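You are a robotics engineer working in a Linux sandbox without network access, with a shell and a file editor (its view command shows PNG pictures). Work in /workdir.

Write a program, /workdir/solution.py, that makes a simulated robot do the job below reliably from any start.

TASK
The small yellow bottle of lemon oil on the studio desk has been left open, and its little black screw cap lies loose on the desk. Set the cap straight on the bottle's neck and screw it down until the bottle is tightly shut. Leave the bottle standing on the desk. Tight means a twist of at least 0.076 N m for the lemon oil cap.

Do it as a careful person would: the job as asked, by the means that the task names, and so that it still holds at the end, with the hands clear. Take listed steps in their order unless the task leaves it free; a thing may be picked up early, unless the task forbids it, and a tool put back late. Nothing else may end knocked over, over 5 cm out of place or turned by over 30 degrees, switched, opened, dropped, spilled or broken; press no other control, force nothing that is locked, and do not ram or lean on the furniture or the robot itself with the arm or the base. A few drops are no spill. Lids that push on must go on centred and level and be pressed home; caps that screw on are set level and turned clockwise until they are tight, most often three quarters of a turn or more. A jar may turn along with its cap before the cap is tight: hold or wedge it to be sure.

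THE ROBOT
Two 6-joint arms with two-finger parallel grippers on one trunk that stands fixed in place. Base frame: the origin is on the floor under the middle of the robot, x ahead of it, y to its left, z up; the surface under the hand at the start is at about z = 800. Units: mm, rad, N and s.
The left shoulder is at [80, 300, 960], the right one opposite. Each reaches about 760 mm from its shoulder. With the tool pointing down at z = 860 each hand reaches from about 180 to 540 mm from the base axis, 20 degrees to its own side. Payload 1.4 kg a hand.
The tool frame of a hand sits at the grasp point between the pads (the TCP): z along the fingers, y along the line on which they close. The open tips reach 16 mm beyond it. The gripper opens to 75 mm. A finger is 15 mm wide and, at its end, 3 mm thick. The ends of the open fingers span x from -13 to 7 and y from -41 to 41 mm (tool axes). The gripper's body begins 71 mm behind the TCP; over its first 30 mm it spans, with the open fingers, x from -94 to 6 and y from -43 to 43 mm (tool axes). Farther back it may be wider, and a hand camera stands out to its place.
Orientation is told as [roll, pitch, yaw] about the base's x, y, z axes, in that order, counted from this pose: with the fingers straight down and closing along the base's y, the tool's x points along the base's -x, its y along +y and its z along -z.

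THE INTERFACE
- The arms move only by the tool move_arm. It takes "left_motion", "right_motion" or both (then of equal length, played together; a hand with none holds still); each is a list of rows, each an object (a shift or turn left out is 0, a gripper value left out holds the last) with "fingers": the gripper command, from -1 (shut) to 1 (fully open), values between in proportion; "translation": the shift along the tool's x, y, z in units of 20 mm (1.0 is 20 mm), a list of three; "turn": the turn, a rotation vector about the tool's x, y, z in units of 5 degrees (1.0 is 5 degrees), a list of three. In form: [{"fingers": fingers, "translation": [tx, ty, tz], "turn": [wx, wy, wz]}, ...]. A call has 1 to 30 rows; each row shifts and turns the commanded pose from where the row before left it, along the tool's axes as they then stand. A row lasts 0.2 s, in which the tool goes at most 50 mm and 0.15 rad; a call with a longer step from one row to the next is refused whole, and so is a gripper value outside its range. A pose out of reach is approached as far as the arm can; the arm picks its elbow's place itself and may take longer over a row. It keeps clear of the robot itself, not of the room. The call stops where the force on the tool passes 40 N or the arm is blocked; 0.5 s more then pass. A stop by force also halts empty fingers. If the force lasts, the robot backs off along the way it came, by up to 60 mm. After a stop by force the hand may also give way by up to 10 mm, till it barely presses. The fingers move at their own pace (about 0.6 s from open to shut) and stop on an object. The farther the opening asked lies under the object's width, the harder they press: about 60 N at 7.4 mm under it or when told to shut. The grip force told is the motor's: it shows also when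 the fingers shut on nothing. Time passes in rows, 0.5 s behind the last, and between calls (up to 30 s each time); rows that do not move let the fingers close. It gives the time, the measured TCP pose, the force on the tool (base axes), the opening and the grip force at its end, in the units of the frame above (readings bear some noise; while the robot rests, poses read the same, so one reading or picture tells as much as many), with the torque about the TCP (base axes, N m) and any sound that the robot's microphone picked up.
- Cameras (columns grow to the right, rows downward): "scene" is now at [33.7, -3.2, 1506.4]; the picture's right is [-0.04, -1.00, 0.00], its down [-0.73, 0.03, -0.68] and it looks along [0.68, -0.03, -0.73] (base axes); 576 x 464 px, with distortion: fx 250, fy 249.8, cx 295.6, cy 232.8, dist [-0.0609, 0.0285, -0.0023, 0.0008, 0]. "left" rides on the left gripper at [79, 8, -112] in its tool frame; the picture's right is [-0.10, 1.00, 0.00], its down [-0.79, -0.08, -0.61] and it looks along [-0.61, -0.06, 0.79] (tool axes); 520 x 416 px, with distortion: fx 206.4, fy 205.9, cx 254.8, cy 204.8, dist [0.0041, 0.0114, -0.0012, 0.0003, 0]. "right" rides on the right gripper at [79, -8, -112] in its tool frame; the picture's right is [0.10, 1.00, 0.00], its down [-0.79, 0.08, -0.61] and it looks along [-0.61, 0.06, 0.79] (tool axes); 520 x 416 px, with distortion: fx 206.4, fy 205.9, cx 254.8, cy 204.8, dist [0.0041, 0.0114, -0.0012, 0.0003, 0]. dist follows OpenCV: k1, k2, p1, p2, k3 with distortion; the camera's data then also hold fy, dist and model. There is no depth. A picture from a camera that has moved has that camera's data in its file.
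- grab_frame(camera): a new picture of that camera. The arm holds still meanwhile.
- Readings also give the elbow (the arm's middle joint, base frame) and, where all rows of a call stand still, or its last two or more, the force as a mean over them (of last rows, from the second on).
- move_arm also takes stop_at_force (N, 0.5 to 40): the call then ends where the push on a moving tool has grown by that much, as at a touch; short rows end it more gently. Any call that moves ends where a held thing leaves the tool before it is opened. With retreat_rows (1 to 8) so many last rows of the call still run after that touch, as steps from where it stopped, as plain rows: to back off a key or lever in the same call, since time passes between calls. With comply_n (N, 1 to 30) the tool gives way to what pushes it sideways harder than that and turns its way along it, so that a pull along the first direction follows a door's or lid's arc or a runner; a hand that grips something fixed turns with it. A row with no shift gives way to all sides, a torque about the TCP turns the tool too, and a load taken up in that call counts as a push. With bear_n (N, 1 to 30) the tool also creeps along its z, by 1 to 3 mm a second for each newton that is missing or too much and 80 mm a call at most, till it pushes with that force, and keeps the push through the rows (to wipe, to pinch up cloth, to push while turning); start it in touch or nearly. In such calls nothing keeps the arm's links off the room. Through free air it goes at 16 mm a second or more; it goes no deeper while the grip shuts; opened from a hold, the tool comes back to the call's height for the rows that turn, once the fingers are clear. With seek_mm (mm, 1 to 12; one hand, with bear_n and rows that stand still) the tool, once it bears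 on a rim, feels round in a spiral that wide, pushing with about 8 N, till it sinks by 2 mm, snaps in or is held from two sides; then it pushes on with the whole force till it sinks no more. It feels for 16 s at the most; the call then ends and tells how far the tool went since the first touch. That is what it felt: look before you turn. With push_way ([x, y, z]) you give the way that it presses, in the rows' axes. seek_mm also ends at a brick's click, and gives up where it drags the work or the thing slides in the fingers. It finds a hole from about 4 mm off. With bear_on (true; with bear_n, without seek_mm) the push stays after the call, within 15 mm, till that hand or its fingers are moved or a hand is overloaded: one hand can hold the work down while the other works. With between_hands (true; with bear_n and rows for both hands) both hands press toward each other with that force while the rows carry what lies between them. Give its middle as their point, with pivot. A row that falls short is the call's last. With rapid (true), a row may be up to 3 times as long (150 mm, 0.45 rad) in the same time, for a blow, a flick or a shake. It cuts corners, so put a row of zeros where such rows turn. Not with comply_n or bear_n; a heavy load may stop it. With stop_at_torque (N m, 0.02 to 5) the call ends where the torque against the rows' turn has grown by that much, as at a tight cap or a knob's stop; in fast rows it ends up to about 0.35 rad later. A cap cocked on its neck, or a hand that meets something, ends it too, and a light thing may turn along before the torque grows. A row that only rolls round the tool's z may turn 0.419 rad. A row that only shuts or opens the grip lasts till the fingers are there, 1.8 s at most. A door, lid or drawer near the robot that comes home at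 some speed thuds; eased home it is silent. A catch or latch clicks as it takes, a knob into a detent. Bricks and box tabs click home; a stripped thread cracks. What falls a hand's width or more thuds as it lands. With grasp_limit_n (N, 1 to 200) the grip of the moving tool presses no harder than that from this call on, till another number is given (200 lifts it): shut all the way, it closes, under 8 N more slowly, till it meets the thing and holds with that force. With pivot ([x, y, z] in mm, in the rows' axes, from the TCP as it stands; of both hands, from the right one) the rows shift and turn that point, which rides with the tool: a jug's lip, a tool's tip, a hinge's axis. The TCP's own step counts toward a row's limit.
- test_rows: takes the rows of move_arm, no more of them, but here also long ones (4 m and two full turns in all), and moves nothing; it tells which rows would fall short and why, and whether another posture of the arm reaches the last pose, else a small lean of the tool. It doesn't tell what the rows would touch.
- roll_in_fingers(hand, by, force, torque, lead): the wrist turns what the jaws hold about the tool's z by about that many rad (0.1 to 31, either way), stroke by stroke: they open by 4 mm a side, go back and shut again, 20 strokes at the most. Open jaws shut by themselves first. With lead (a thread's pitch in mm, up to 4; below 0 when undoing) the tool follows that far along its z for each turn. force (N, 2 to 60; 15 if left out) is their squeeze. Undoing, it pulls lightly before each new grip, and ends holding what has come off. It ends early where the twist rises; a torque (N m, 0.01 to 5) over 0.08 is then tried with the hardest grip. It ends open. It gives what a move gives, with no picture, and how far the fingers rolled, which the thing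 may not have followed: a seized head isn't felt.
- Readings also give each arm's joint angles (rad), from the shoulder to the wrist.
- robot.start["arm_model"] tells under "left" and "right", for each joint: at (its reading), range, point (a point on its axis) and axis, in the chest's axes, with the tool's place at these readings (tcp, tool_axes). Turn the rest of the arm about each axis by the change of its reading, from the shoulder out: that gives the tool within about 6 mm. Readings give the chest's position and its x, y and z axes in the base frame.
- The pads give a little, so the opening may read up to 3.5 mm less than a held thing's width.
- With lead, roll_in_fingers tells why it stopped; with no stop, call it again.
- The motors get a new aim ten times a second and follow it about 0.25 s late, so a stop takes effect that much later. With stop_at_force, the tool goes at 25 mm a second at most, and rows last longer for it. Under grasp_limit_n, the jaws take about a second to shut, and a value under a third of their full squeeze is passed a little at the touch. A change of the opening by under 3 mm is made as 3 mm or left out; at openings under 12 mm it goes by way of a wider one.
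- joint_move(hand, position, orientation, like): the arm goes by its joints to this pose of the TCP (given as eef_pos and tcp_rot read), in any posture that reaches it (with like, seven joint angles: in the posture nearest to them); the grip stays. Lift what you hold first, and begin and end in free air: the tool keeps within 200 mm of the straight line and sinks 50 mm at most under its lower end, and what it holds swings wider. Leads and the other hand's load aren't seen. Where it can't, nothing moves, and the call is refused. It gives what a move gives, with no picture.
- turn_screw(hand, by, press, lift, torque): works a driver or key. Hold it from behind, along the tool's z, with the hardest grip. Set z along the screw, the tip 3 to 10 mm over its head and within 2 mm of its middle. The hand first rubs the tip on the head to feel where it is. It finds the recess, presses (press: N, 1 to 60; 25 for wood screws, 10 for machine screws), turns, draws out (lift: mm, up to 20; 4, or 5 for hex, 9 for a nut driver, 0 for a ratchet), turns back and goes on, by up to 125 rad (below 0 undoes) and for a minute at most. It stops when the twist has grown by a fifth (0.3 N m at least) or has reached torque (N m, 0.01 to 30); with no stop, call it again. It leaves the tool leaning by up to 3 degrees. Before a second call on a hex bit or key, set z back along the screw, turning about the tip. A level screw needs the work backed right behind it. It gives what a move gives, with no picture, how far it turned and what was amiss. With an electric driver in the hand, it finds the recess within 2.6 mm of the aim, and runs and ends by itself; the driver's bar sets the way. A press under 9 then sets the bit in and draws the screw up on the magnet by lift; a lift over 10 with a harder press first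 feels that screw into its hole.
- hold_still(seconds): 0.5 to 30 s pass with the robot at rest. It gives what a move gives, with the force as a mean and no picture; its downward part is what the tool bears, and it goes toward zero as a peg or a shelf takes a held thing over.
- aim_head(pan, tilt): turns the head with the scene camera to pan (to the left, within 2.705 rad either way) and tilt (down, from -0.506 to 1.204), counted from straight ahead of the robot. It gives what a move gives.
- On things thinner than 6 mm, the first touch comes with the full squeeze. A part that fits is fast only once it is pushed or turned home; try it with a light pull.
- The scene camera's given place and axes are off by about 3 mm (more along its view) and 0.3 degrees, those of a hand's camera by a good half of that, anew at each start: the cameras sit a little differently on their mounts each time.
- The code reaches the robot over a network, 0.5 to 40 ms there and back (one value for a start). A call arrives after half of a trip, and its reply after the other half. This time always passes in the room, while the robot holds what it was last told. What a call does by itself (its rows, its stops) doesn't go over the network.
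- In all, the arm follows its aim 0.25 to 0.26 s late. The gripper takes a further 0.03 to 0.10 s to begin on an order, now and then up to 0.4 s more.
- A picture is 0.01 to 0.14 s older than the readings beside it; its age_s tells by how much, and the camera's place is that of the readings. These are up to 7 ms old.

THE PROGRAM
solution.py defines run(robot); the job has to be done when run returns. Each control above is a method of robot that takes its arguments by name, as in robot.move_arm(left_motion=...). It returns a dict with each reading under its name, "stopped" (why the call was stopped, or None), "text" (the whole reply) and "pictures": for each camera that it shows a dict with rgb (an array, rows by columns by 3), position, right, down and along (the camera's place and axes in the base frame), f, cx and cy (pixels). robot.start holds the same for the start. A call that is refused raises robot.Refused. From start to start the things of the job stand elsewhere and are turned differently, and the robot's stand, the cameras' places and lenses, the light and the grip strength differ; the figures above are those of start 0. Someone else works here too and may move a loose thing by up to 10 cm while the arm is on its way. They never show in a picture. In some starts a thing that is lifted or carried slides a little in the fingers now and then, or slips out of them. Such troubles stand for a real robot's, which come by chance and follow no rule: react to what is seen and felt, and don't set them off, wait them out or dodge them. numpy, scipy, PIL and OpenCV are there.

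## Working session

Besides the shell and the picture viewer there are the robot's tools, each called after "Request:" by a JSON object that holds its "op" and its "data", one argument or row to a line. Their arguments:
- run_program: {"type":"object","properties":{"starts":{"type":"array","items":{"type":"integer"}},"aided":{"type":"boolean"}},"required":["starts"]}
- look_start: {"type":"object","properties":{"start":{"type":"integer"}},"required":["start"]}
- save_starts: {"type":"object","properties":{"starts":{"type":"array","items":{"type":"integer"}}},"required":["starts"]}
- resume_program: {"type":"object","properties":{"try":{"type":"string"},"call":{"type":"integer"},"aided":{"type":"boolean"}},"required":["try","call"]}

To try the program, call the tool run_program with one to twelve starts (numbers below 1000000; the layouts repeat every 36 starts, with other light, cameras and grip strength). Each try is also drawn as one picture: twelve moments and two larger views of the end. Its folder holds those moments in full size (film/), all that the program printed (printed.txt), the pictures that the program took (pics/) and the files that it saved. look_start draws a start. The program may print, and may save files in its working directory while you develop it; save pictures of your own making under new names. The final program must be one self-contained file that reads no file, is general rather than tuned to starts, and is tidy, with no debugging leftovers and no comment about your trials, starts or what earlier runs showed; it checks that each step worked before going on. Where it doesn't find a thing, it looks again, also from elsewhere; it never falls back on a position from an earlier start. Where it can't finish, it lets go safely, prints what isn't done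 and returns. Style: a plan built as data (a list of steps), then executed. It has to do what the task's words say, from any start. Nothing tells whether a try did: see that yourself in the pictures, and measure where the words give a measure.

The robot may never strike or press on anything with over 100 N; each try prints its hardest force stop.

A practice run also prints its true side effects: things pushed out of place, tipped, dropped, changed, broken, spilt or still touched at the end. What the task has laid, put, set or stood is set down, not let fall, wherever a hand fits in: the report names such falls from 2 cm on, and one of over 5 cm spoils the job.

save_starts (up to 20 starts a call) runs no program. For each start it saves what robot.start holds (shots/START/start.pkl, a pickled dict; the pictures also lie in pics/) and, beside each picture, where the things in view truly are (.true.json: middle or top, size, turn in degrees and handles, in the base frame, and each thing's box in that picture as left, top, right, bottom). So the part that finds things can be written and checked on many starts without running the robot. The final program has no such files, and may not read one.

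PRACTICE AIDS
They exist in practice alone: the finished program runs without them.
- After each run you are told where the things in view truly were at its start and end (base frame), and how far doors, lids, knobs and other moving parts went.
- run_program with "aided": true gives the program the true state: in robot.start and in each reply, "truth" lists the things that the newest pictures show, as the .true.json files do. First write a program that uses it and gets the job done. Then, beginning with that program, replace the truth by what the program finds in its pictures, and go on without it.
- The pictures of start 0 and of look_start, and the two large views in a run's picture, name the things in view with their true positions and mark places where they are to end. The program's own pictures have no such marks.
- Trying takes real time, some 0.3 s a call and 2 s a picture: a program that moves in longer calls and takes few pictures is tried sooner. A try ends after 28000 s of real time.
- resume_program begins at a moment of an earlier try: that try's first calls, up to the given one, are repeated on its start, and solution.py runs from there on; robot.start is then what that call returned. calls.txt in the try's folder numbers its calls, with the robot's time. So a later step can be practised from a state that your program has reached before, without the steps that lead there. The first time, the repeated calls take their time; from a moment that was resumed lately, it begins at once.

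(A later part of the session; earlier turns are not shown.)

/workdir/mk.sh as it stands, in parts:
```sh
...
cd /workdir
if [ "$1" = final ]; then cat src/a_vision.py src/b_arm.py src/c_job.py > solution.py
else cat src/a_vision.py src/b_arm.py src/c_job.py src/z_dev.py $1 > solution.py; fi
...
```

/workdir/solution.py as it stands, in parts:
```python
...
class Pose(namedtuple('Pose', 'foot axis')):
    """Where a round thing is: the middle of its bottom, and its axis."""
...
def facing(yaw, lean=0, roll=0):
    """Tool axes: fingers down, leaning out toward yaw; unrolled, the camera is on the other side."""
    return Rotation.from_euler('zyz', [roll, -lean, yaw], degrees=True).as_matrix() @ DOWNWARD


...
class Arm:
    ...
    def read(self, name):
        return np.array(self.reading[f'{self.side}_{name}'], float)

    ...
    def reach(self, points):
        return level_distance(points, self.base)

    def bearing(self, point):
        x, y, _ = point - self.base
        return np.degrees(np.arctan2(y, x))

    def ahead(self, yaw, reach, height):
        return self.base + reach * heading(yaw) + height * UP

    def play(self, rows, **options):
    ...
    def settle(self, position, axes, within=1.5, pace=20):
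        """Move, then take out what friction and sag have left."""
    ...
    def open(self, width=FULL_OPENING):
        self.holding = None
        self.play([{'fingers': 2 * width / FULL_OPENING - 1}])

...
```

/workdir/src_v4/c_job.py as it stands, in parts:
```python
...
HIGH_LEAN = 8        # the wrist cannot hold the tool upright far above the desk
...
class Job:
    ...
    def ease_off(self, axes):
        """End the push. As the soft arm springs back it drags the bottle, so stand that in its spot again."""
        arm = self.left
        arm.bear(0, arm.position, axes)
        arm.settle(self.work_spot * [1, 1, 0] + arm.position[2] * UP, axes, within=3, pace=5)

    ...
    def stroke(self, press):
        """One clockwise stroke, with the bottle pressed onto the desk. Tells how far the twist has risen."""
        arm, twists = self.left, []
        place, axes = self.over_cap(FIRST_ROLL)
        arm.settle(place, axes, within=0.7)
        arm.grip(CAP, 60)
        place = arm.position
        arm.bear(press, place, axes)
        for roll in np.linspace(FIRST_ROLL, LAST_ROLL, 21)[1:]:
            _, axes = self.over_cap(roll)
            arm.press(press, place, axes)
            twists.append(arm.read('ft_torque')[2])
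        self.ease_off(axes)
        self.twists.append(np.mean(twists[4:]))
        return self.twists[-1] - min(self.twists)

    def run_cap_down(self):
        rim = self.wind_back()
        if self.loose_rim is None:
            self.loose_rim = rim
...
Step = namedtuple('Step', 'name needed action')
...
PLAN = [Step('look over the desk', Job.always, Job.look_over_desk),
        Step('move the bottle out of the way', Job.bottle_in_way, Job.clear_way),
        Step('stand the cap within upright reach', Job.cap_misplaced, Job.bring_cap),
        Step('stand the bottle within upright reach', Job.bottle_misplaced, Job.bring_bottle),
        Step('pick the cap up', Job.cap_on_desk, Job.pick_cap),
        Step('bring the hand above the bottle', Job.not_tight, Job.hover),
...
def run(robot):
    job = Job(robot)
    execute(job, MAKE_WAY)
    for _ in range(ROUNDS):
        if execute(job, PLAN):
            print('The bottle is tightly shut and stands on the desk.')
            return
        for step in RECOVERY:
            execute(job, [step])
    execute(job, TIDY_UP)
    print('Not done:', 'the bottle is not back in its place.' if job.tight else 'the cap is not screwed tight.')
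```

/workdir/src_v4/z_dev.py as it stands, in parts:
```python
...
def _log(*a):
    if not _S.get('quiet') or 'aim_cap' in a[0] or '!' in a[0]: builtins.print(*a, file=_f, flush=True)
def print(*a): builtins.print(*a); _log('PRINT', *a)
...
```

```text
truly, at the start (base frame, mm): lemon oil bottle middle [445.0, -210.0, 852.0], turned 68.0 degrees; headphones middle [521.0, 245.0, 842.0], turned -70.0 degrees; headphone lead middle [495.0, 423.0, 808.0]; down arrow key middle [367.0, -172.0, 678.0], slid to -0.0 (shut 0.0, open 2.0); microphone boom middle [515.0, -455.0, 1027.0], turned to -0.0 degrees (shut -5.0, open 45.0); left arrow key middle [367.0, -152.0, 678.0], slid to -0.0 (shut 0.0, open 2.0); left control key middle [367.0, 136.0, 678.0], slid to -0.0 (shut 0.0, open 2.0); left alt key middle [367.0, 107.0, 678.0], slid to -0.0 (shut 0.0, open 2.0); right control key middle [367.0, -96.0, 678.0], slid to -0.0 (shut 0.0, open 2.0); function key middle [367.0, 82.0, 678.0], slid to -0.0 (shut 0.0, open 2.0); gate pedal middle [700.0, -295.0, 820.0], turned -95.0 degrees; right alt key middle [367.0, -66.0, 678.0], slid to -0.0 (shut 0.0, open 2.0); chorus pedal footswitch middle [696.0, -217.0, 847.0], slid to -0.0 (shut 0.0, open 4.0); lemon oil cap middle [530.0, -10.0, 811.0], turned -90.0 degrees; monitor controller mono switch middle [732.0, 255.0, 868.0], turned to -0.0 degrees (shut 0.0, open 38.0); gate pedal level knob middle [735.0, -283.0, 848.0], turned to 108.0 degrees (shut 0.0, open 270.0)
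truly, at the end (base frame, mm): lemon oil bottle middle [453.0, -208.0, 852.0], turned -36.0 degrees; lemon oil cap middle [453.0, -208.0, 897.0], turned -68.0 degrees; headphones middle [521.0, 245.0, 842.0], turned -70.0 degrees; right arrow key middle [367.0, -191.0, 678.0], slid to -0.0 (shut 0.0, open 2.0); down arrow key middle [367.0, -172.0, 678.0], slid to -0.0 (shut 0.0, open 2.0); left arrow key middle [367.0, -152.0, 678.0], slid to -0.0 (shut 0.0, open 2.0); up arrow key middle [387.0, -172.0, 678.0], slid to -0.0 (shut 0.0, open 2.0); headphone lead middle [495.0, 423.0, 808.0]; left control key middle [367.0, 136.0, 678.0], slid to -0.0 (shut 0.0, open 2.0); right control key middle [367.0, -96.0, 678.0], slid to -0.0 (shut 0.0, open 2.0); right shift key middle [391.0, -106.0, 678.0], slid to -0.0 (shut 0.0, open 2.0); microphone boom middle [515.0, -455.0, 1027.0], turned to -0.0 degrees (shut -5.0, open 45.0); left shift key middle [391.0, 135.0, 678.0], slid to -0.0 (shut 0.0, open 2.0); left alt key middle [367.0, 107.0, 678.0], slid to -0.0 (shut 0.0, open 2.0); right alt key middle [367.0, -66.0, 678.0], slid to -0.0 (shut 0.0, open 2.0); function key middle [367.0, 82.0, 678.0], slid to -0.0 (shut 0.0, open 2.0)
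truly, parts that move: down arrow key slides from 0 (shut) to 2 (open) mm: -0 at the start, -0 to -0 on the way, -0 at the end; microphone boom turns from -5 (shut) to 45 (open) degrees: -0 at the start, -0 to -0 on the way, -0 at the end; left arrow key slides from 0 (shut) to 2 (open) mm: -0 at the start, -0 to -0 on the way, -0 at the end; left control key slides from 0 (shut) to 2 (open) mm: -0 at the start, -0 to -0 on the way, -0 at the end; left alt key slides from 0 (shut) to 2 (open) mm: -0 at the start, -0 to -0 on the way, -0 at the end; right control key slides from 0 (shut) to 2 (open) mm: -0 at the start, -0 to -0 on the way, -0 at the end; function key slides from 0 (shut) to 2 (open) mm: -0 at the start, -0 to -0 on the way, -0 at the end; right alt key slides from 0 (shut) to 2 (open) mm: -0 at the start, -0 to -0 on the way, -0 at the end
The bottle is tightly shut and stands on the desk.

start 149: the program ran to its end; ended at 421 s after 500 calls; force stops 0; side effects: none; picture: runs/036_start149/film.png
truly, at the start (base frame, mm): lemon oil bottle middle [401.0, -48.0, 852.0], turned 168.0 degrees; headphones middle [471.0, 295.0, 842.0], turned -70.0 degrees; headphone lead middle [445.0, 473.0, 808.0]; left control key middle [317.0, 186.0, 678.0], slid to -0.0 (shut 0.0, open 2.0); microphone boom middle [465.0, -405.0, 1027.0], turned to -0.0 degrees (shut -5.0, open 45.0); left alt key middle [317.0, 157.0, 678.0], slid to -0.0 (shut 0.0, open 2.0); right arrow key middle [317.0, -141.0, 678.0], slid to -0.0 (shut 0.0, open 2.0); function key middle [317.0, 132.0, 678.0], slid to -0.0 (shut 0.0, open 2.0); down arrow key middle [317.0, -122.0, 678.0], slid to -0.0 (shut 0.0, open 2.0); left arrow key middle [317.0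, -102.0, 678.0], slid to -0.0 (shut 0.0, open 2.0); space bar middle [317.0, 60.0, 678.0], slid to -0.0 (shut 0.0, open 2.0); gate pedal footswitch middle [616.0, -242.0, 847.0], slid to -0.0 (shut 0.0, open 4.0); lemon oil cap middle [480.0, 40.0, 811.0], turned -90.0 degrees; right control key middle [317.0, -46.0, 678.0], slid to -0.0 (shut 0.0, open 2.0); right alt key middle [317.0, -16.0, 678.0], slid to -0.0 (shut 0.0, open 2.0); gate pedal middle [650.0, -245.0, 820.0], turned -95.0 degrees
truly, at the end (base frame, mm): lemon oil bottle middle [405.0, -45.0, 852.0], turned 61.0 degrees; headphones middle [471.0, 295.0, 842.0], turned -70.0 degrees; lemon oil cap middle [405.0, -45.0, 897.0], turned -46.0 degrees; microphone boom middle [465.0, -405.0, 1027.0], turned to -0.0 degrees (shut -5.0, open 45.0); right arrow key middle [317.0, -141.0, 678.0], slid to -0.0 (shut 0.0, open 2.0); left control key middle [317.0, 186.0, 678.0], slid to -0.0 (shut 0.0, open 2.0); down arrow key middle [317.0, -122.0, 678.0], slid to -0.0 (shut 0.0, open 2.0); left alt key middle [317.0, 157.0, 678.0], slid to -0.0 (shut 0.0, open 2.0); left arrow key middle [317.0, -102.0, 678.0], slid to -0.0 (shut 0.0, open 2.0); headphone lead middle [445.0, 473.0, 808.0]; function key middle [317.0, 132.0, 678.0], slid to -0.0 (shut 0.0, open 2.0); right control key middle [317.0, -46.0, 678.0], slid to -0.0 (shut 0.0, open 2.0); space bar middle [317.0, 60.0, 678.0], slid to -0.0 (shut 0.0, open 2.0); right alt key middle [317.0, -16.0, 678.0], slid to -0.0 (shut 0.0, open 2.0); gate pedal footswitch middle [616.0, -242.0, 847.0], slid to -0.0 (shut 0.0, open 4.0); computer keyboard middle [359.0, 20.0, 667.0], turned -90.0 degrees
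truly, parts that move: left control key slides from 0 (shut) to 2 (open) mm: -0 at the start, -0 to -0 on the way, -0 at the end; microphone boom turns from -5 (shut) to 45 (open) degrees: -0 at the start, -0 to -0 on the way, -0 at the end; left alt key slides from 0 (shut) to 2 (open) mm: -0 at the start, -0 to -0 on the way, -0 at the end; right arrow key slides from 0 (shut) to 2 (open) mm: -0 at the start, -0 to -0 on the way, -0 at the end; function key slides from 0 (shut) to 2 (open) mm: -0 at the start, -0 to -0 on the way, -0 at the end; down arrow key slides from 0 (shut) to 2 (open) mm: -0 at the start, -0 to -0 on the way, -0 at the end; left arrow key slides from 0 (shut) to 2 (open) mm: -0 at the start, -0 to -0 on the way, -0 at the end; space bar slides from 0 (shut) to 2 (open) mm: -0 at the start, -0 to -0 on the way, -0 at the end
The bottle is tightly shut and stands on the desk.

start 152: the program ran to its end; ended at 438 s after 519 calls; force stops 0; side effects: none; picture: runs/036_start152/film.png
truly, at the start (base frame, mm): lemon oil bottle middle [407.0, 6.0, 852.0], turned 147.0 degrees; headphones middle [471.0, 295.0, 842.0], turned -70.0 degrees; headphone lead middle [445.0, 473.0, 808.0]; left control key middle [317.0, 186.0, 678.0], slid to -0.0 (shut 0.0, open 2.0); microphone boom middle [465.0, -405.0, 1027.0], turned to -0.0 degrees (shut -5.0, open 45.0); left alt key middle [317.0, 157.0, 678.0], slid to -0.0 (shut 0.0, open 2.0); right arrow key middle [317.0, -141.0, 678.0], slid to -0.0 (shut 0.0, open 2.0); function key middle [317.0, 132.0, 678.0], slid to -0.0 (shut 0.0, open 2.0); down arrow key middle [317.0, -122.0, 678.0], slid to -0.0 (shut 0.0, open 2.0); left arrow key middle [317.0, -102.0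, 678.0], slid to -0.0 (shut 0.0, open 2.0); space bar middle [317.0, 60.0, 678.0], slid to -0.0 (shut 0.0, open 2.0); gate pedal footswitch middle [616.0, -242.0, 847.0], slid to -0.0 (shut 0.0, open 4.0); lemon oil cap middle [480.0, 40.0, 811.0], turned -90.0 degrees; right control key middle [317.0, -46.0, 678.0], slid to -0.0 (shut 0.0, open 2.0); right alt key middle [317.0, -16.0, 678.0], slid to -0.0 (shut 0.0, open 2.0); gate pedal middle [650.0, -245.0, 820.0], turned -95.0 degrees
truly, at the end (base frame, mm): lemon oil bottle middle [413.0, 10.0, 852.0], turned 44.0 degrees; headphones middle [471.0, 295.0, 842.0], turned -70.0 degrees; microphone boom middle [465.0, -405.0, 1027.0], turned to -0.0 degrees (shut -5.0, open 45.0); lemon oil cap middle [413.0, 10.0, 897.0], turned -40.0 degrees; right arrow key middle [317.0, -141.0, 678.0], slid to -0.0 (shut 0.0, open 2.0); left control key middle [317.0, 186.0, 678.0], slid to -0.0 (shut 0.0, open 2.0); down arrow key middle [317.0, -122.0, 678.0], slid to -0.0 (shut 0.0, open 2.0); left alt key middle [317.0, 157.0, 678.0], slid to -0.0 (shut 0.0, open 2.0); headphone lead middle [445.0, 473.0, 808.0]; left arrow key middle [317.0, -102.0, 678.0], slid to -0.0 (shut 0.0, open 2.0); function key middle [317.0, 132.0, 678.0], slid to -0.0 (shut 0.0, open 2.0); right control key middle [317.0, -46.0, 678.0], slid to -0.0 (shut 0.0, open 2.0); space bar middle [317.0, 60.0, 678.0], slid to -0.0 (shut 0.0, open 2.0); gate pedal footswitch middle [616.0, -242.0, 847.0], slid to -0.0 (shut 0.0, open 4.0); right alt key middle [317.0, -16.0, 678.0], slid to -0.0 (shut 0.0, open 2.0); computer keyboard middle [359.0, 20.0, 667.0], turned -90.0 degrees
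truly, parts that move: left control key slides from 0 (shut) to 2 (open) mm: -0 at the start, -0 to -0 on the way, -0 at the end; microphone boom turns from -5 (shut) to 45 (open) degrees: -0 at the start, -0 to -0 on the way, -0 at the end; left alt key slides from 0 (shut) to 2 (open) mm: -0 at the start, -0 to -0 on the way, -0 at the end; right arrow key slides from 0 (shut) to 2 (open) mm: -0 at the start, -0 to -0 on the way, -0 at the end; function key slides from 0 (shut) to 2 (open) mm: -0 at the start, -0 to -0 on the way, -0 at the end; down arrow key slides from 0 (shut) to 2 (open) mm: -0 at the start, -0 to -0 on the way, -0 at the end; left arrow key slides from 0 (shut) to 2 (open) mm: -0 at the start, -0 to -0 on the way, -0 at the end; space bar slides from 0 (shut) to 2 (open) mm: -0 at the start, -0 to -0 on the way, -0 at the end
The bottle is tightly shut and stands on the desk.

start 160: the program ran to its end; ended at 431 s after 534 calls; force stops 0; side effects: none; picture: runs/036_start160/film.png
truly, at the start (base frame, mm): lemon oil bottle middle [398.0, -39.0, 852.0], turned 8.0 degrees; headphones middle [471.0, 295.0, 842.0], turned -70.0 degrees; headphone lead middle [445.0, 473.0, 808.0]; left control key middle [317.0, 186.0, 678.0], slid to -0.0 (shut 0.0, open 2.0); microphone boom middle [465.0, -405.0, 1027.0], turned to -0.0 degrees (shut -5.0, open 45.0); left alt key middle [317.0, 157.0, 678.0], slid to -0.0 (shut 0.0, open 2.0); right arrow key middle [317.0, -141.0, 678.0], slid to -0.0 (shut 0.0, open 2.0); function key middle [317.0, 132.0, 678.0], slid to -0.0 (shut 0.0, open 2.0); down arrow key middle [317.0, -122.0, 678.0], slid to -0.0 (shut 0.0, open 2.0); left arrow key middle [317.0, -102.0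, 678.0], slid to -0.0 (shut 0.0, open 2.0); gate pedal footswitch middle [616.0, -242.0, 847.0], slid to -0.0 (shut 0.0, open 4.0); space bar middle [317.0, 60.0, 678.0], slid to -0.0 (shut 0.0, open 2.0); lemon oil cap middle [480.0, 40.0, 811.0], turned -90.0 degrees; right control key middle [317.0, -46.0, 678.0], slid to -0.0 (shut 0.0, open 2.0); right alt key middle [317.0, -16.0, 678.0], slid to -0.0 (shut 0.0, open 2.0); gate pedal middle [650.0, -245.0, 820.0], turned -95.0 degrees
truly, at the end (base frame, mm): lemon oil bottle middle [398.0, -37.0, 852.0], turned -96.0 degrees; headphones middle [471.0, 295.0, 842.0], turned -70.0 degrees; lemon oil cap middle [398.0, -37.0, 897.0], turned -43.0 degrees; microphone boom middle [465.0, -405.0, 1027.0], turned to -0.0 degrees (shut -5.0, open 45.0); right arrow key middle [317.0, -141.0, 678.0], slid to -0.0 (shut 0.0, open 2.0); left control key middle [317.0, 186.0, 678.0], slid to -0.0 (shut 0.0, open 2.0); down arrow key middle [317.0, -122.0, 678.0], slid to -0.0 (shut 0.0, open 2.0); left alt key middle [317.0, 157.0, 678.0], slid to -0.0 (shut 0.0, open 2.0); left arrow key middle [317.0, -102.0, 678.0], slid to -0.0 (shut 0.0, open 2.0); headphone lead middle [445.0, 473.0, 808.0]; function key middle [317.0, 132.0, 678.0], slid to -0.0 (shut 0.0, open 2.0); right control key middle [317.0, -46.0, 678.0], slid to -0.0 (shut 0.0, open 2.0); space bar middle [317.0, 60.0, 678.0], slid to -0.0 (shut 0.0, open 2.0); right alt key middle [317.0, -16.0, 678.0], slid to -0.0 (shut 0.0, open 2.0); gate pedal footswitch middle [616.0, -242.0, 847.0], slid to -0.0 (shut 0.0, open 4.0); computer keyboard middle [359.0, 20.0, 667.0], turned -90.0 degrees
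truly, parts that move: left control key slides from 0 (shut) to 2 (open) mm: -0 at the start, -0 to -0 on the way, -0 at the end; microphone boom turns from -5 (shut) to 45 (open) degrees: -0 at the start, -0 to -0 on the way, -0 at the end; left alt key slides from 0 (shut) to 2 (open) mm: -0 at the start, -0 to -0 on the way, -0 at the end; right arrow key slides from 0 (shut) to 2 (open) mm: -0 at the start, -0 to -0 on the way, -0 at the end; function key slides from 0 (shut) to 2 (open) mm: -0 at the start, -0 to -0 on the way, -0 at the end; down arrow key slides from 0 (shut) to 2 (open) mm: -0 at the start, -0 to -0 on the way, -0 at the end; left arrow key slides from 0 (shut) to 2 (open) mm: -0 at the start, -0 to -0 on the way, -0 at the end; gate pedal footswitch slides from 0 (shut) to 4 (open) mm: -0 at the start, -0 to -0 on the way, -0 at the end
The bottle is tightly shut and stands on the desk.

start 170: the program ran to its end; ended at 447 s after 525 calls; force stops 0; side effects: none; picture: runs/036_start170/film.png
truly, at the start (base frame, mm): lemon oil bottle middle [500.0, -15.0, 852.0], turned 175.0 degrees; headphones middle [421.0, 295.0, 842.0], turned -70.0 degrees; headphone lead middle [395.0, 473.0, 808.0]; chorus pedal footswitch middle [596.0, -167.0, 847.0], slid to -0.0 (shut 0.0, open 4.0); gate pedal middle [600.0, -245.0, 820.0], turned -95.0 degrees; microphone boom middle [415.0, -405.0, 1027.0], turned to -0.0 degrees (shut -5.0, open 45.0); left control key middle [267.0, 186.0, 678.0], slid to -0.0 (shut 0.0, open 2.0); gate pedal level knob middle [635.0, -233.0, 848.0], turned to 108.0 degrees (shut 0.0, open 270.0); gate pedal depth knob middle [633.0, -263.0, 848.0], turned to 108.0 degrees (shut 0.0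, open 270.0); chorus pedal middle [630.0, -165.0, 820.0], turned -86.0 degrees; right arrow key middle [267.0, -141.0, 678.0], slid to -0.0 (shut 0.0, open 2.0); left alt key middle [267.0, 157.0, 678.0], slid to -0.0 (shut 0.0, open 2.0); down arrow key middle [267.0, -122.0, 678.0], slid to -0.0 (shut 0.0, open 2.0); preamp power switch middle [632.0, -340.0, 911.0], turned to 38.0 degrees (shut 0.0, open 38.0); pick box lid middle [620.0, -85.0, 849.0], turned -78.0 degrees; function key middle [267.0, 132.0, 678.0], slid to -0.0 (shut 0.0, open 2.0)
truly, at the end (base frame, mm): lemon oil bottle middle [499.0, -5.0, 852.0], turned 75.0 degrees; headphones middle [421.0, 295.0, 842.0], turned -70.0 degrees; microphone boom middle [415.0, -405.0, 1027.0], turned to -0.0 degrees (shut -5.0, open 45.0); headphone lead middle [395.0, 473.0, 808.0]; right arrow key middle [267.0, -141.0, 678.0], slid to -0.0 (shut 0.0, open 2.0); left control key middle [267.0, 186.0, 678.0], slid to -0.0 (shut 0.0, open 2.0); down arrow key middle [267.0, -122.0, 678.0], slid to -0.0 (shut 0.0, open 2.0); left alt key middle [267.0, 157.0, 678.0], slid to -0.0 (shut 0.0, open 2.0); gate pedal footswitch middle [566.0, -242.0, 847.0], slid to -0.0 (shut 0.0, open 4.0); left arrow key middle [267.0, -102.0, 678.0], slid to -0.0 (shut 0.0, open 2.0); function key middle [267.0, 132.0, 678.0], slid to -0.0 (shut 0.0, open 2.0); lemon oil cap middle [499.0, -5.0, 897.0], turned -47.0 degrees; right control key middle [267.0, -46.0, 678.0], slid to -0.0 (shut 0.0, open 2.0); space bar middle [267.0, 60.0, 678.0], slid to -0.0 (shut 0.0, open 2.0); chorus pedal footswitch middle [596.0, -167.0, 847.0], slid to -0.0 (shut 0.0, open 4.0); gate pedal middle [600.0, -245.0, 820.0], turned -95.0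 degrees
truly, parts that move: chorus pedal footswitch slides from 0 (shut) to 4 (open) mm: -0 at the start, -0 to -0 on the way, -0 at the end; microphone boom turns from -5 (shut) to 45 (open) degrees: -0 at the start, -0 to -0 on the way, -0 at the end; left control key slides from 0 (shut) to 2 (open) mm: -0 at the start, -0 to -0 on the way, -0 at the end; gate pedal level knob turns from 0 (shut) to 270 (open) degrees: 108 at the start, 108 to 108 on the way, 108 at the end; gate pedal depth knob turns from 0 (shut) to 270 (open) degrees: 108 at the start, 108 to 108 on the way, 108 at the end; right arrow key slides from 0 (shut) to 2 (open) mm: -0 at the start, -0 to -0 on the way, -0 at the end; left alt key slides from 0 (shut) to 2 (open) mm: -0 at the start, -0 to -0 on the way, -0 at the end; down arrow key slides from 0 (shut) to 2 (open) mm: -0 at the start, -0 to -0 on the way, -0 at the end
The bottle is tightly shut and stands on the desk.

start 179: the program ran to its end; ended at 439 s after 516 calls; force stops 0; side effects: none; picture: runs/036_start179/film.png
truly, at the start (base frame, mm): lemon oil bottle middle [506.0, -184.0, 852.0], turned -73.0 degrees; headphones middle [471.0, 295.0, 842.0], turned -70.0 degrees; headphone lead middle [445.0, 473.0, 808.0]; left control key middle [317.0, 186.0, 678.0], slid to -0.0 (shut 0.0, open 2.0); microphone boom middle [465.0, -405.0, 1027.0], turned to -0.0 degrees (shut -5.0, open 45.0); left alt key middle [317.0, 157.0, 678.0], slid to -0.0 (shut 0.0, open 2.0); right arrow key middle [317.0, -141.0, 678.0], slid to -0.0 (shut 0.0, open 2.0); function key middle [317.0, 132.0, 678.0], slid to -0.0 (shut 0.0, open 2.0); down arrow key middle [317.0, -122.0, 678.0], slid to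 -0.0 (shut 0.0, open 2.0); left arrow key middle [317.0, -102.0, 678.0], slid to -0.0 (shut 0.0, open 2.0); space bar middle [317.0, 60.0, 678.0], slid to -0.0 (shut 0.0, open 2.0); gate pedal footswitch middle [616.0, -242.0, 847.0], slid to -0.0 (shut 0.0, open 4.0); lemon oil cap middle [480.0, 40.0, 811.0], turned -90.0 degrees; right control key middle [317.0, -46.0, 678.0], slid to -0.0 (shut 0.0, open 2.0); right alt key middle [317.0, -16.0, 678.0], slid to -0.0 (shut 0.0, open 2.0); gate pedal middle [650.0, -245.0, 820.0], turned -95.0 degrees
truly, at the end (base frame, mm): lemon oil bottle middle [509.0, -181.0, 852.0], turned -173.0 degrees; headphones middle [471.0, 295.0, 842.0], turned -70.0 degrees; lemon oil cap middle [509.0, -181.0, 897.0], turned -66.0 degrees; microphone boom middle [465.0, -405.0, 1027.0], turned to -0.0 degrees (shut -5.0, open 45.0); right arrow key middle [317.0, -141.0, 678.0], slid to -0.0 (shut 0.0, open 2.0); left control key middle [317.0, 186.0, 678.0], slid to -0.0 (shut 0.0, open 2.0); down arrow key middle [317.0, -122.0, 678.0], slid to -0.0 (shut 0.0, open 2.0); left alt key middle [317.0, 157.0, 678.0], slid to -0.0 (shut 0.0, open 2.0); headphone lead middle [445.0, 473.0, 808.0]; left arrow key middle [317.0, -102.0, 678.0], slid to -0.0 (shut 0.0, open 2.0); function key middle [317.0, 132.0, 678.0], slid to -0.0 (shut 0.0, open 2.0); right control key middle [317.0, -46.0, 678.0], slid to -0.0 (shut 0.0, open 2.0); space bar middle [317.0, 60.0, 678.0], slid to -0.0 (shut 0.0, open 2.0); gate pedal footswitch middle [616.0, -242.0, 847.0], slid to -0.0 (shut 0.0, open 4.0); right alt key middle [317.0, -16.0, 678.0], slid to -0.0 (shut 0.0, open 2.0); computer keyboard middle [359.0, 20.0, 667.0], turned -90.0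 degrees
truly, parts that move: left control key slides from 0 (shut) to 2 (open) mm: -0 at the start, -0 to -0 on the way, -0 at the end; microphone boom turns from -5 (shut) to 45 (open) degrees: -0 at the start, -0 to -0 on the way, -0 at the end; left alt key slides from 0 (shut) to 2 (open) mm: -0 at the start, -0 to -0 on the way, -0 at the end; right arrow key slides from 0 (shut) to 2 (open) mm: -0 at the start, -0 to -0 on the way, -0 at the end; function key slides from 0 (shut) to 2 (open) mm: -0 at the start, -0 to -0 on the way, -0 at the end; down arrow key slides from 0 (shut) to 2 (open) mm: -0 at the start, -0 to -0 on the way, -0 at the end; left arrow key slides from 0 (shut) to 2 (open) mm: -0 at the start, -0 to -0 on the way, -0 at the end; space bar slides from 0 (shut) to 2 (open) mm: -0 at the start, -0 to -0 on the way, -0 at the end
The bottle is tightly shut and stands on the desk.
```

View /workdir/runs/036_start144/film.png

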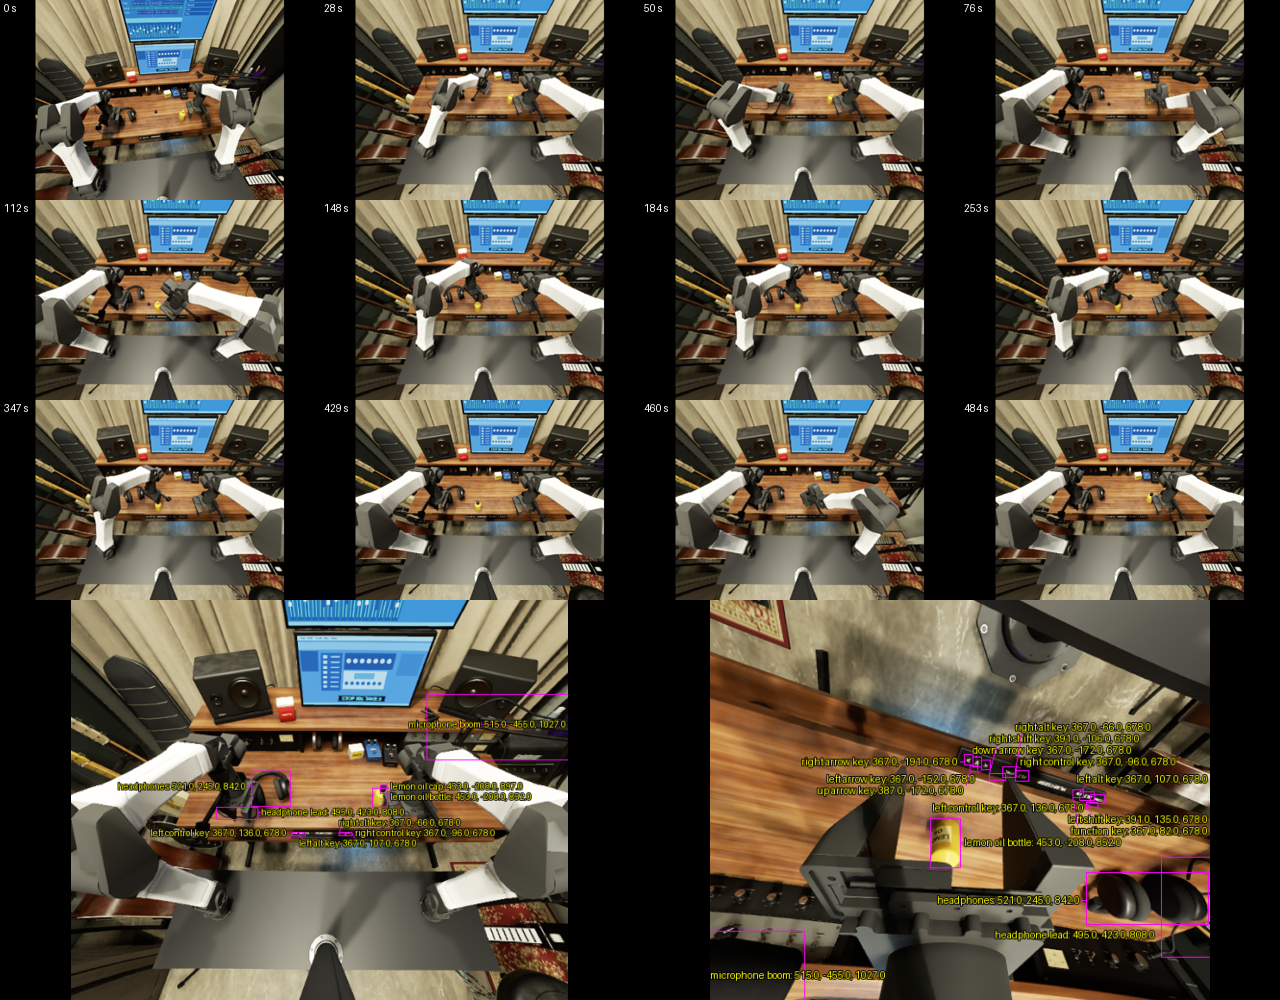

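```bash
cd /workdir && ls runs/036_start144 && sed -n 300,330p runs/036_start144/calls.txt | cut -c1-300 && cat runs/036_start*/printed.txt | sort | uniq -c && cat src/z_dev.py && cat rel.py
```

```text
calls.txt
film
film.png
pics
printed.txt
solution.py
300 242.3 s move_arm
301 243.0 s move_arm
302 243.8 s move_arm
303 244.5 s move_arm
304 245.4 s move_arm
305 248.8 s move_arm
306 249.5 s move_arm
307 250.3 s move_arm
308 250.3 s grab_frame
309 251.2 s move_arm
310 251.9 s move_arm
311 252.7 s move_arm
312 253.4 s move_arm
313 254.2 s move_arm
314 254.9 s move_arm
315 255.7 s move_arm
316 256.4 s move_arm
317 257.1 s move_arm
318 258.5 s move_arm
319 259.2 s move_arm
320 260.0 s move_arm
321 260.7 s move_arm
322 261.4 s move_arm
323 262.2 s move_arm
324 262.9 s move_arm
325 263.7 s move_arm
326 264.4 s move_arm
327 265.3 s move_arm
328 266.0 s move_arm
329 266.9 s move_arm
330 267.7 s move_arm
     12 The bottle is tightly shut and stands on the desk.


# ======================= development logging =======================
import builtins, pickle, functools, traceback
np.set_printoptions(precision=1, suppress=True, linewidth=170)
_f = open('log.txt', 'w'); _L = {'pics': [], 'fits': []}; _S = {'calls': 0, 'truth': ''}
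def _log(*a):
    if not _S.get('quiet') or 'aim_cap' in a[0] or '!' in a[0]: builtins.print(*a, file=_f, flush=True)
def print(*a): builtins.print(*a); _log('PRINT', *a)
class _Proxy:
    def __init__(s, r): s._r = r; s.start = r.start; s.Refused = r.Refused
    def __getattr__(s, n):
        f = getattr(s._r, n)
        def g(**k):
            _S['calls'] += 1; r = f(**k)
            if n == 'grab_frame':
                t = {x['name'][10:]: x for x in r.get('truth') or [] if 'lemon' in x['name']}
                _L['pics'].append((k['camera'], r['pictures'][k['camera']], t))
                _log(f" pic{len(_L['pics'])-1} @{_S['calls']} {k['camera']}", *[f"{a[0]}{[int(c) for c in v['centre']]} t{v['tilt']} y{int(v['yaw'])}" for a, v in t.items()])
            elif 'text' in r:
                e = [l for l in r['text'].split('\n') if not l.startswith(('left_', 'right_', 'chest', 'head', 'time', 'left joints', 'right joints'))]
                e = [l for l in e if not l.startswith('stops so far')]
                if e and 'bear_n' not in k and n == 'move_arm': _log('   !', ' | '.join(x[:200] for x in e))
                _L.setdefault('moves', []).append((_S['calls'], n, k, {a: b for a, b in r.items() if a not in ('pictures', 'truth', 'arm_model')}))
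            return r
        return g
_fit = fit
def fit(view, shape, guess, spread, covered=()):
    p, q = _fit(view, shape, guess, spread, covered)
    _L['fits'].append(dict(pic=len(_L['pics']) - 1, shape=shape.name, guess=tuple(guess), spread=spread, covered=covered, pose=tuple(p), q=q, origin=view.origin, axes=view.axes, hidden=np.packbits(view.hidden)))
    if _L['pics'][-1][0] != 'scene' or q > .5: _log(f"    fit{len(_L['fits'])-1} {shape.name} {p.foot} ax{np.degrees(p.axis[:2])} q{q:.2f}")
    return p, q
def _wrap(cls, name, show):
    f = getattr(cls, name)
    @functools.wraps(f)
    def g(s, *a, **k):
        c = _S['calls']; r = f(s, *a, **k); _log(f"  {name} @{c}-{_S['calls']}", show(s, r, *a, **k)); return r
    setattr(cls, name, g)
_wrap(Arm, 'lower', lambda s, r, *a, **k: f'{s.position} F{s.read("ft_force")}')
_wrap(Arm, 'lift', lambda s, r, *a, **k: f'{s.position} F{s.read("ft_force")}')
_wrap(Arm, 'grip', lambda s, r, *a, **k: f'{s.side} {s.position} w{s.read("gripper_width")} lev{np.degrees(s.levelling[:2, 2])}')
_wrap(Job, 'take', lambda s, r, *a: f'{r}')
_wrap(Job, 'ease_off', lambda s, r, *a: f'{s.left.position} spot {s.work_spot} F{s.left.read("ft_force")}')
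_wrap(Job, 'rim_height', lambda s, r: f'{r:.2f}')
def _aim(s, r, aim):
    c = Pose(*_L['fits'][-2]['pose']); u = unit((c.foot - _L['fits'][-2]['origin']) * [1, 1, 0]); M = np.array([u, np.cross(UP, u), UP]); t = _L['pics'][-1][2]
    tr = M @ (np.array(t['bottle']['centre']) - t['cap']['centre'] + [0, 0, 63]) if len(t) == 2 else ''
    _L.setdefault('aims', []).append((M @ r, tr, s.false_gap, len(_L['fits']) - 1))
    return f"p{len(_L['pics'])-1} f{len(_L['fits'])-1} way{M @ r} true{tr} cap{(c.foot - s.left.position) @ s.left.axes} q{_L['fits'][-2]['q']:.1f},{_L['fits'][-1]['q']:.1f} fg{s.false_gap:.1f}"
_wrap(Job, 'aim_cap', _aim)
def _quiet(f):
    def g(*a):
        _S['quiet'] = True
        try: return f(*a)
        finally: _S['quiet'] = False
    return g
Job.aim_cap = _quiet(Job.aim_cap)
def _tw(s, r, *a, **k):
    m = [x for x in _L['moves'] if x[1] == 'move_arm']; g = max(i for i, x in enumerate(m) if 'grasp_limit_n' in x[2])
    return f'{r:.3f} Tz ' + ' '.join(('*' if 'grasp_limit_n' in x[2] else '') + str(round(100 * x[3]['left_ft_torque'][2])) for x in m[g - 6:])
_wrap(Job, 'stroke', _tw)
def _step(name, f):
    def g(job): _log('==', name, '@', _S['calls']); return f(job)
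    return g
PLAN, RECOVERY = [[Step(p.name, p.needed, _step(p.name, p.action)) for p in P] for P in (PLAN, RECOVERY)]
_run = run
def run(robot):
    try: _run(_Proxy(robot))
    except Exception: _log(traceback.format_exc()); raise
    finally: pickle.dump(_L, open('log.pkl', 'wb'))
import sys,glob,re
for n in sys.argv[1:]:
  for d in sorted(glob.glob(f'runs/{int(n):03d}_*')):
    t=open(d+'/log.txt').read()
    if '== run the cap' not in t: continue
    t=t[t.index('== run the cap'):]
    P=[(int(a),int(b),int(c)) for a,c,b in re.findall(r' b\[.*?\] t\d+ y(-?\d+) c\[-?\d+, -?\d+, (\d+)\] t\d+ y(-?\d+)',t)]
    r=[(a-b-(P[0][0]-P[0][1])+20)%360-20 for a,b,c in P]
    print(d[5:],r[:7],'end',r[-1],P[-1][2],'min x room',min(int(x) for x in re.findall(r'left b\[(\d+)',t.split('== withdraw')[0]))-(int(re.search(r' c\[(\d+)',open(d+'/log.txt').read()).group(1))-195))
```

```bash
cd /workdir && cp solution.py solution_036.py && cat mk.sh && cat ed.py && python - <<'E'
import re
p='src/c_job.py'; s=open(p).read()
s=s.replace("""        self.ease_off(axes)
        self.twists.append(np.mean(twists[4:]))
        return self.twists[-1] - min(self.twists)
""","""        self.ease_off(axes)
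        self.twists.append(np.mean(twists[4:]))
        return self.twist_rise()

    def twist_rise(self):
        return self.twists[-1] - min(self.twists)
""")
s=s.replace("""print('The bottle is tightly shut and stands on the desk.')""","""print(f'The bottle stands on the desk, shut with a twist of {job.twist_rise():.2f} N m.')""")
open(p,'w').write(s)
E
cat > x2.py <<'E'

# ---- fault injection for the recovery paths
_done = set()
def _inject(name, before):
    for i, s in enumerate(PLAN):
        if s.name == name:
            def act(job, s=s):
                if name not in _done:
                    _done.add(name); _log('!!!! INJECT', name); before(job)
                return s.action(job)
            PLAN[i] = Step(s.name, s.needed, act)
def _off(what, dx, dy):
    def f(job):
        p = getattr(job, what); setattr(job, what, Pose(p.foot + [dx, dy, 0], p.axis))
    return f
def _drop(job):
    arm = job.left; now = arm.bearing(arm.position)
    arm.settle(arm.ahead(now, min(arm.reach(arm.position), 385), _H), facing(now, HIGH_LEAN), within=4)
    arm.play([{'fingers': 0}]); arm.play([{'fingers': -1}, {}])
_run2 = run
def run(robot):
    global _H
    x = [t for t in robot.start['truth'] if 'bottle' in t['name'] and 'lemon' in t['name']][0]['centre'][0]
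    mode = min([497, 562, 439, 401, 587, 407], key=lambda v: abs(v - x)); _log('MODE', mode)
    if mode == 497:
        _inject('stand the bottle within upright reach', _off('bottle', 20, -90))
        _inject('pick the cap up', _off('cap', -30, 70))
        _inject('bring the hand above the bottle', _off('bottle', 70, 60))
    elif mode == 562:
        _inject('stand the cap within upright reach', _off('cap', -50, 30))
        _inject('stand the bottle within upright reach', _off('bottle', -40, -40))
        _inject('bring the hand above the bottle', _off('bottle', -20, 35))
        _inject('stand the bottle back in its place', _off('bottle', 60, -60))
    else:
        _H = {439: 152, 401: 152, 587: 90, 407: 50}[mode]
        _inject('bring the hand above the bottle', _drop)
    _run2(robot)
E
./mk.sh x2.py && python -c "import ast;ast.parse(open('solution.py').read())" && diff <(sed -n 1,903p solution.py) solution_036.py
```

```text
#!/bin/bash
cd /workdir
if [ "$1" = final ]; then cat src/a_vision.py src/b_arm.py src/c_job.py > solution.py
else cat src/a_vision.py src/b_arm.py src/c_job.py src/z_dev.py $1 > solution.py; fi
python -c "import ast;ast.parse(open('/workdir/solution.py').read())"
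def edit(p):
    global s,path; path=p; s=open(p).read()
def save(): open(path,'w').write(s)
def rep(a,b):
    global s
    assert s.count(a)==1,(a,s.count(a)); s=s.replace(a,b)
def between(a,b,new):
    global s
    i=s.index(a); j=s.index(b,i); s=s[:i]+new+s[j:]
790,792d789
<         return self.twist_rise()
< 
<     def twist_rise(self):
898c895
<             print(f'The bottle stands on the desk, shut with a twist of {job.twist_rise():.2f} N m.')
---
>             print('The bottle is tightly shut and stands on the desk.')
```

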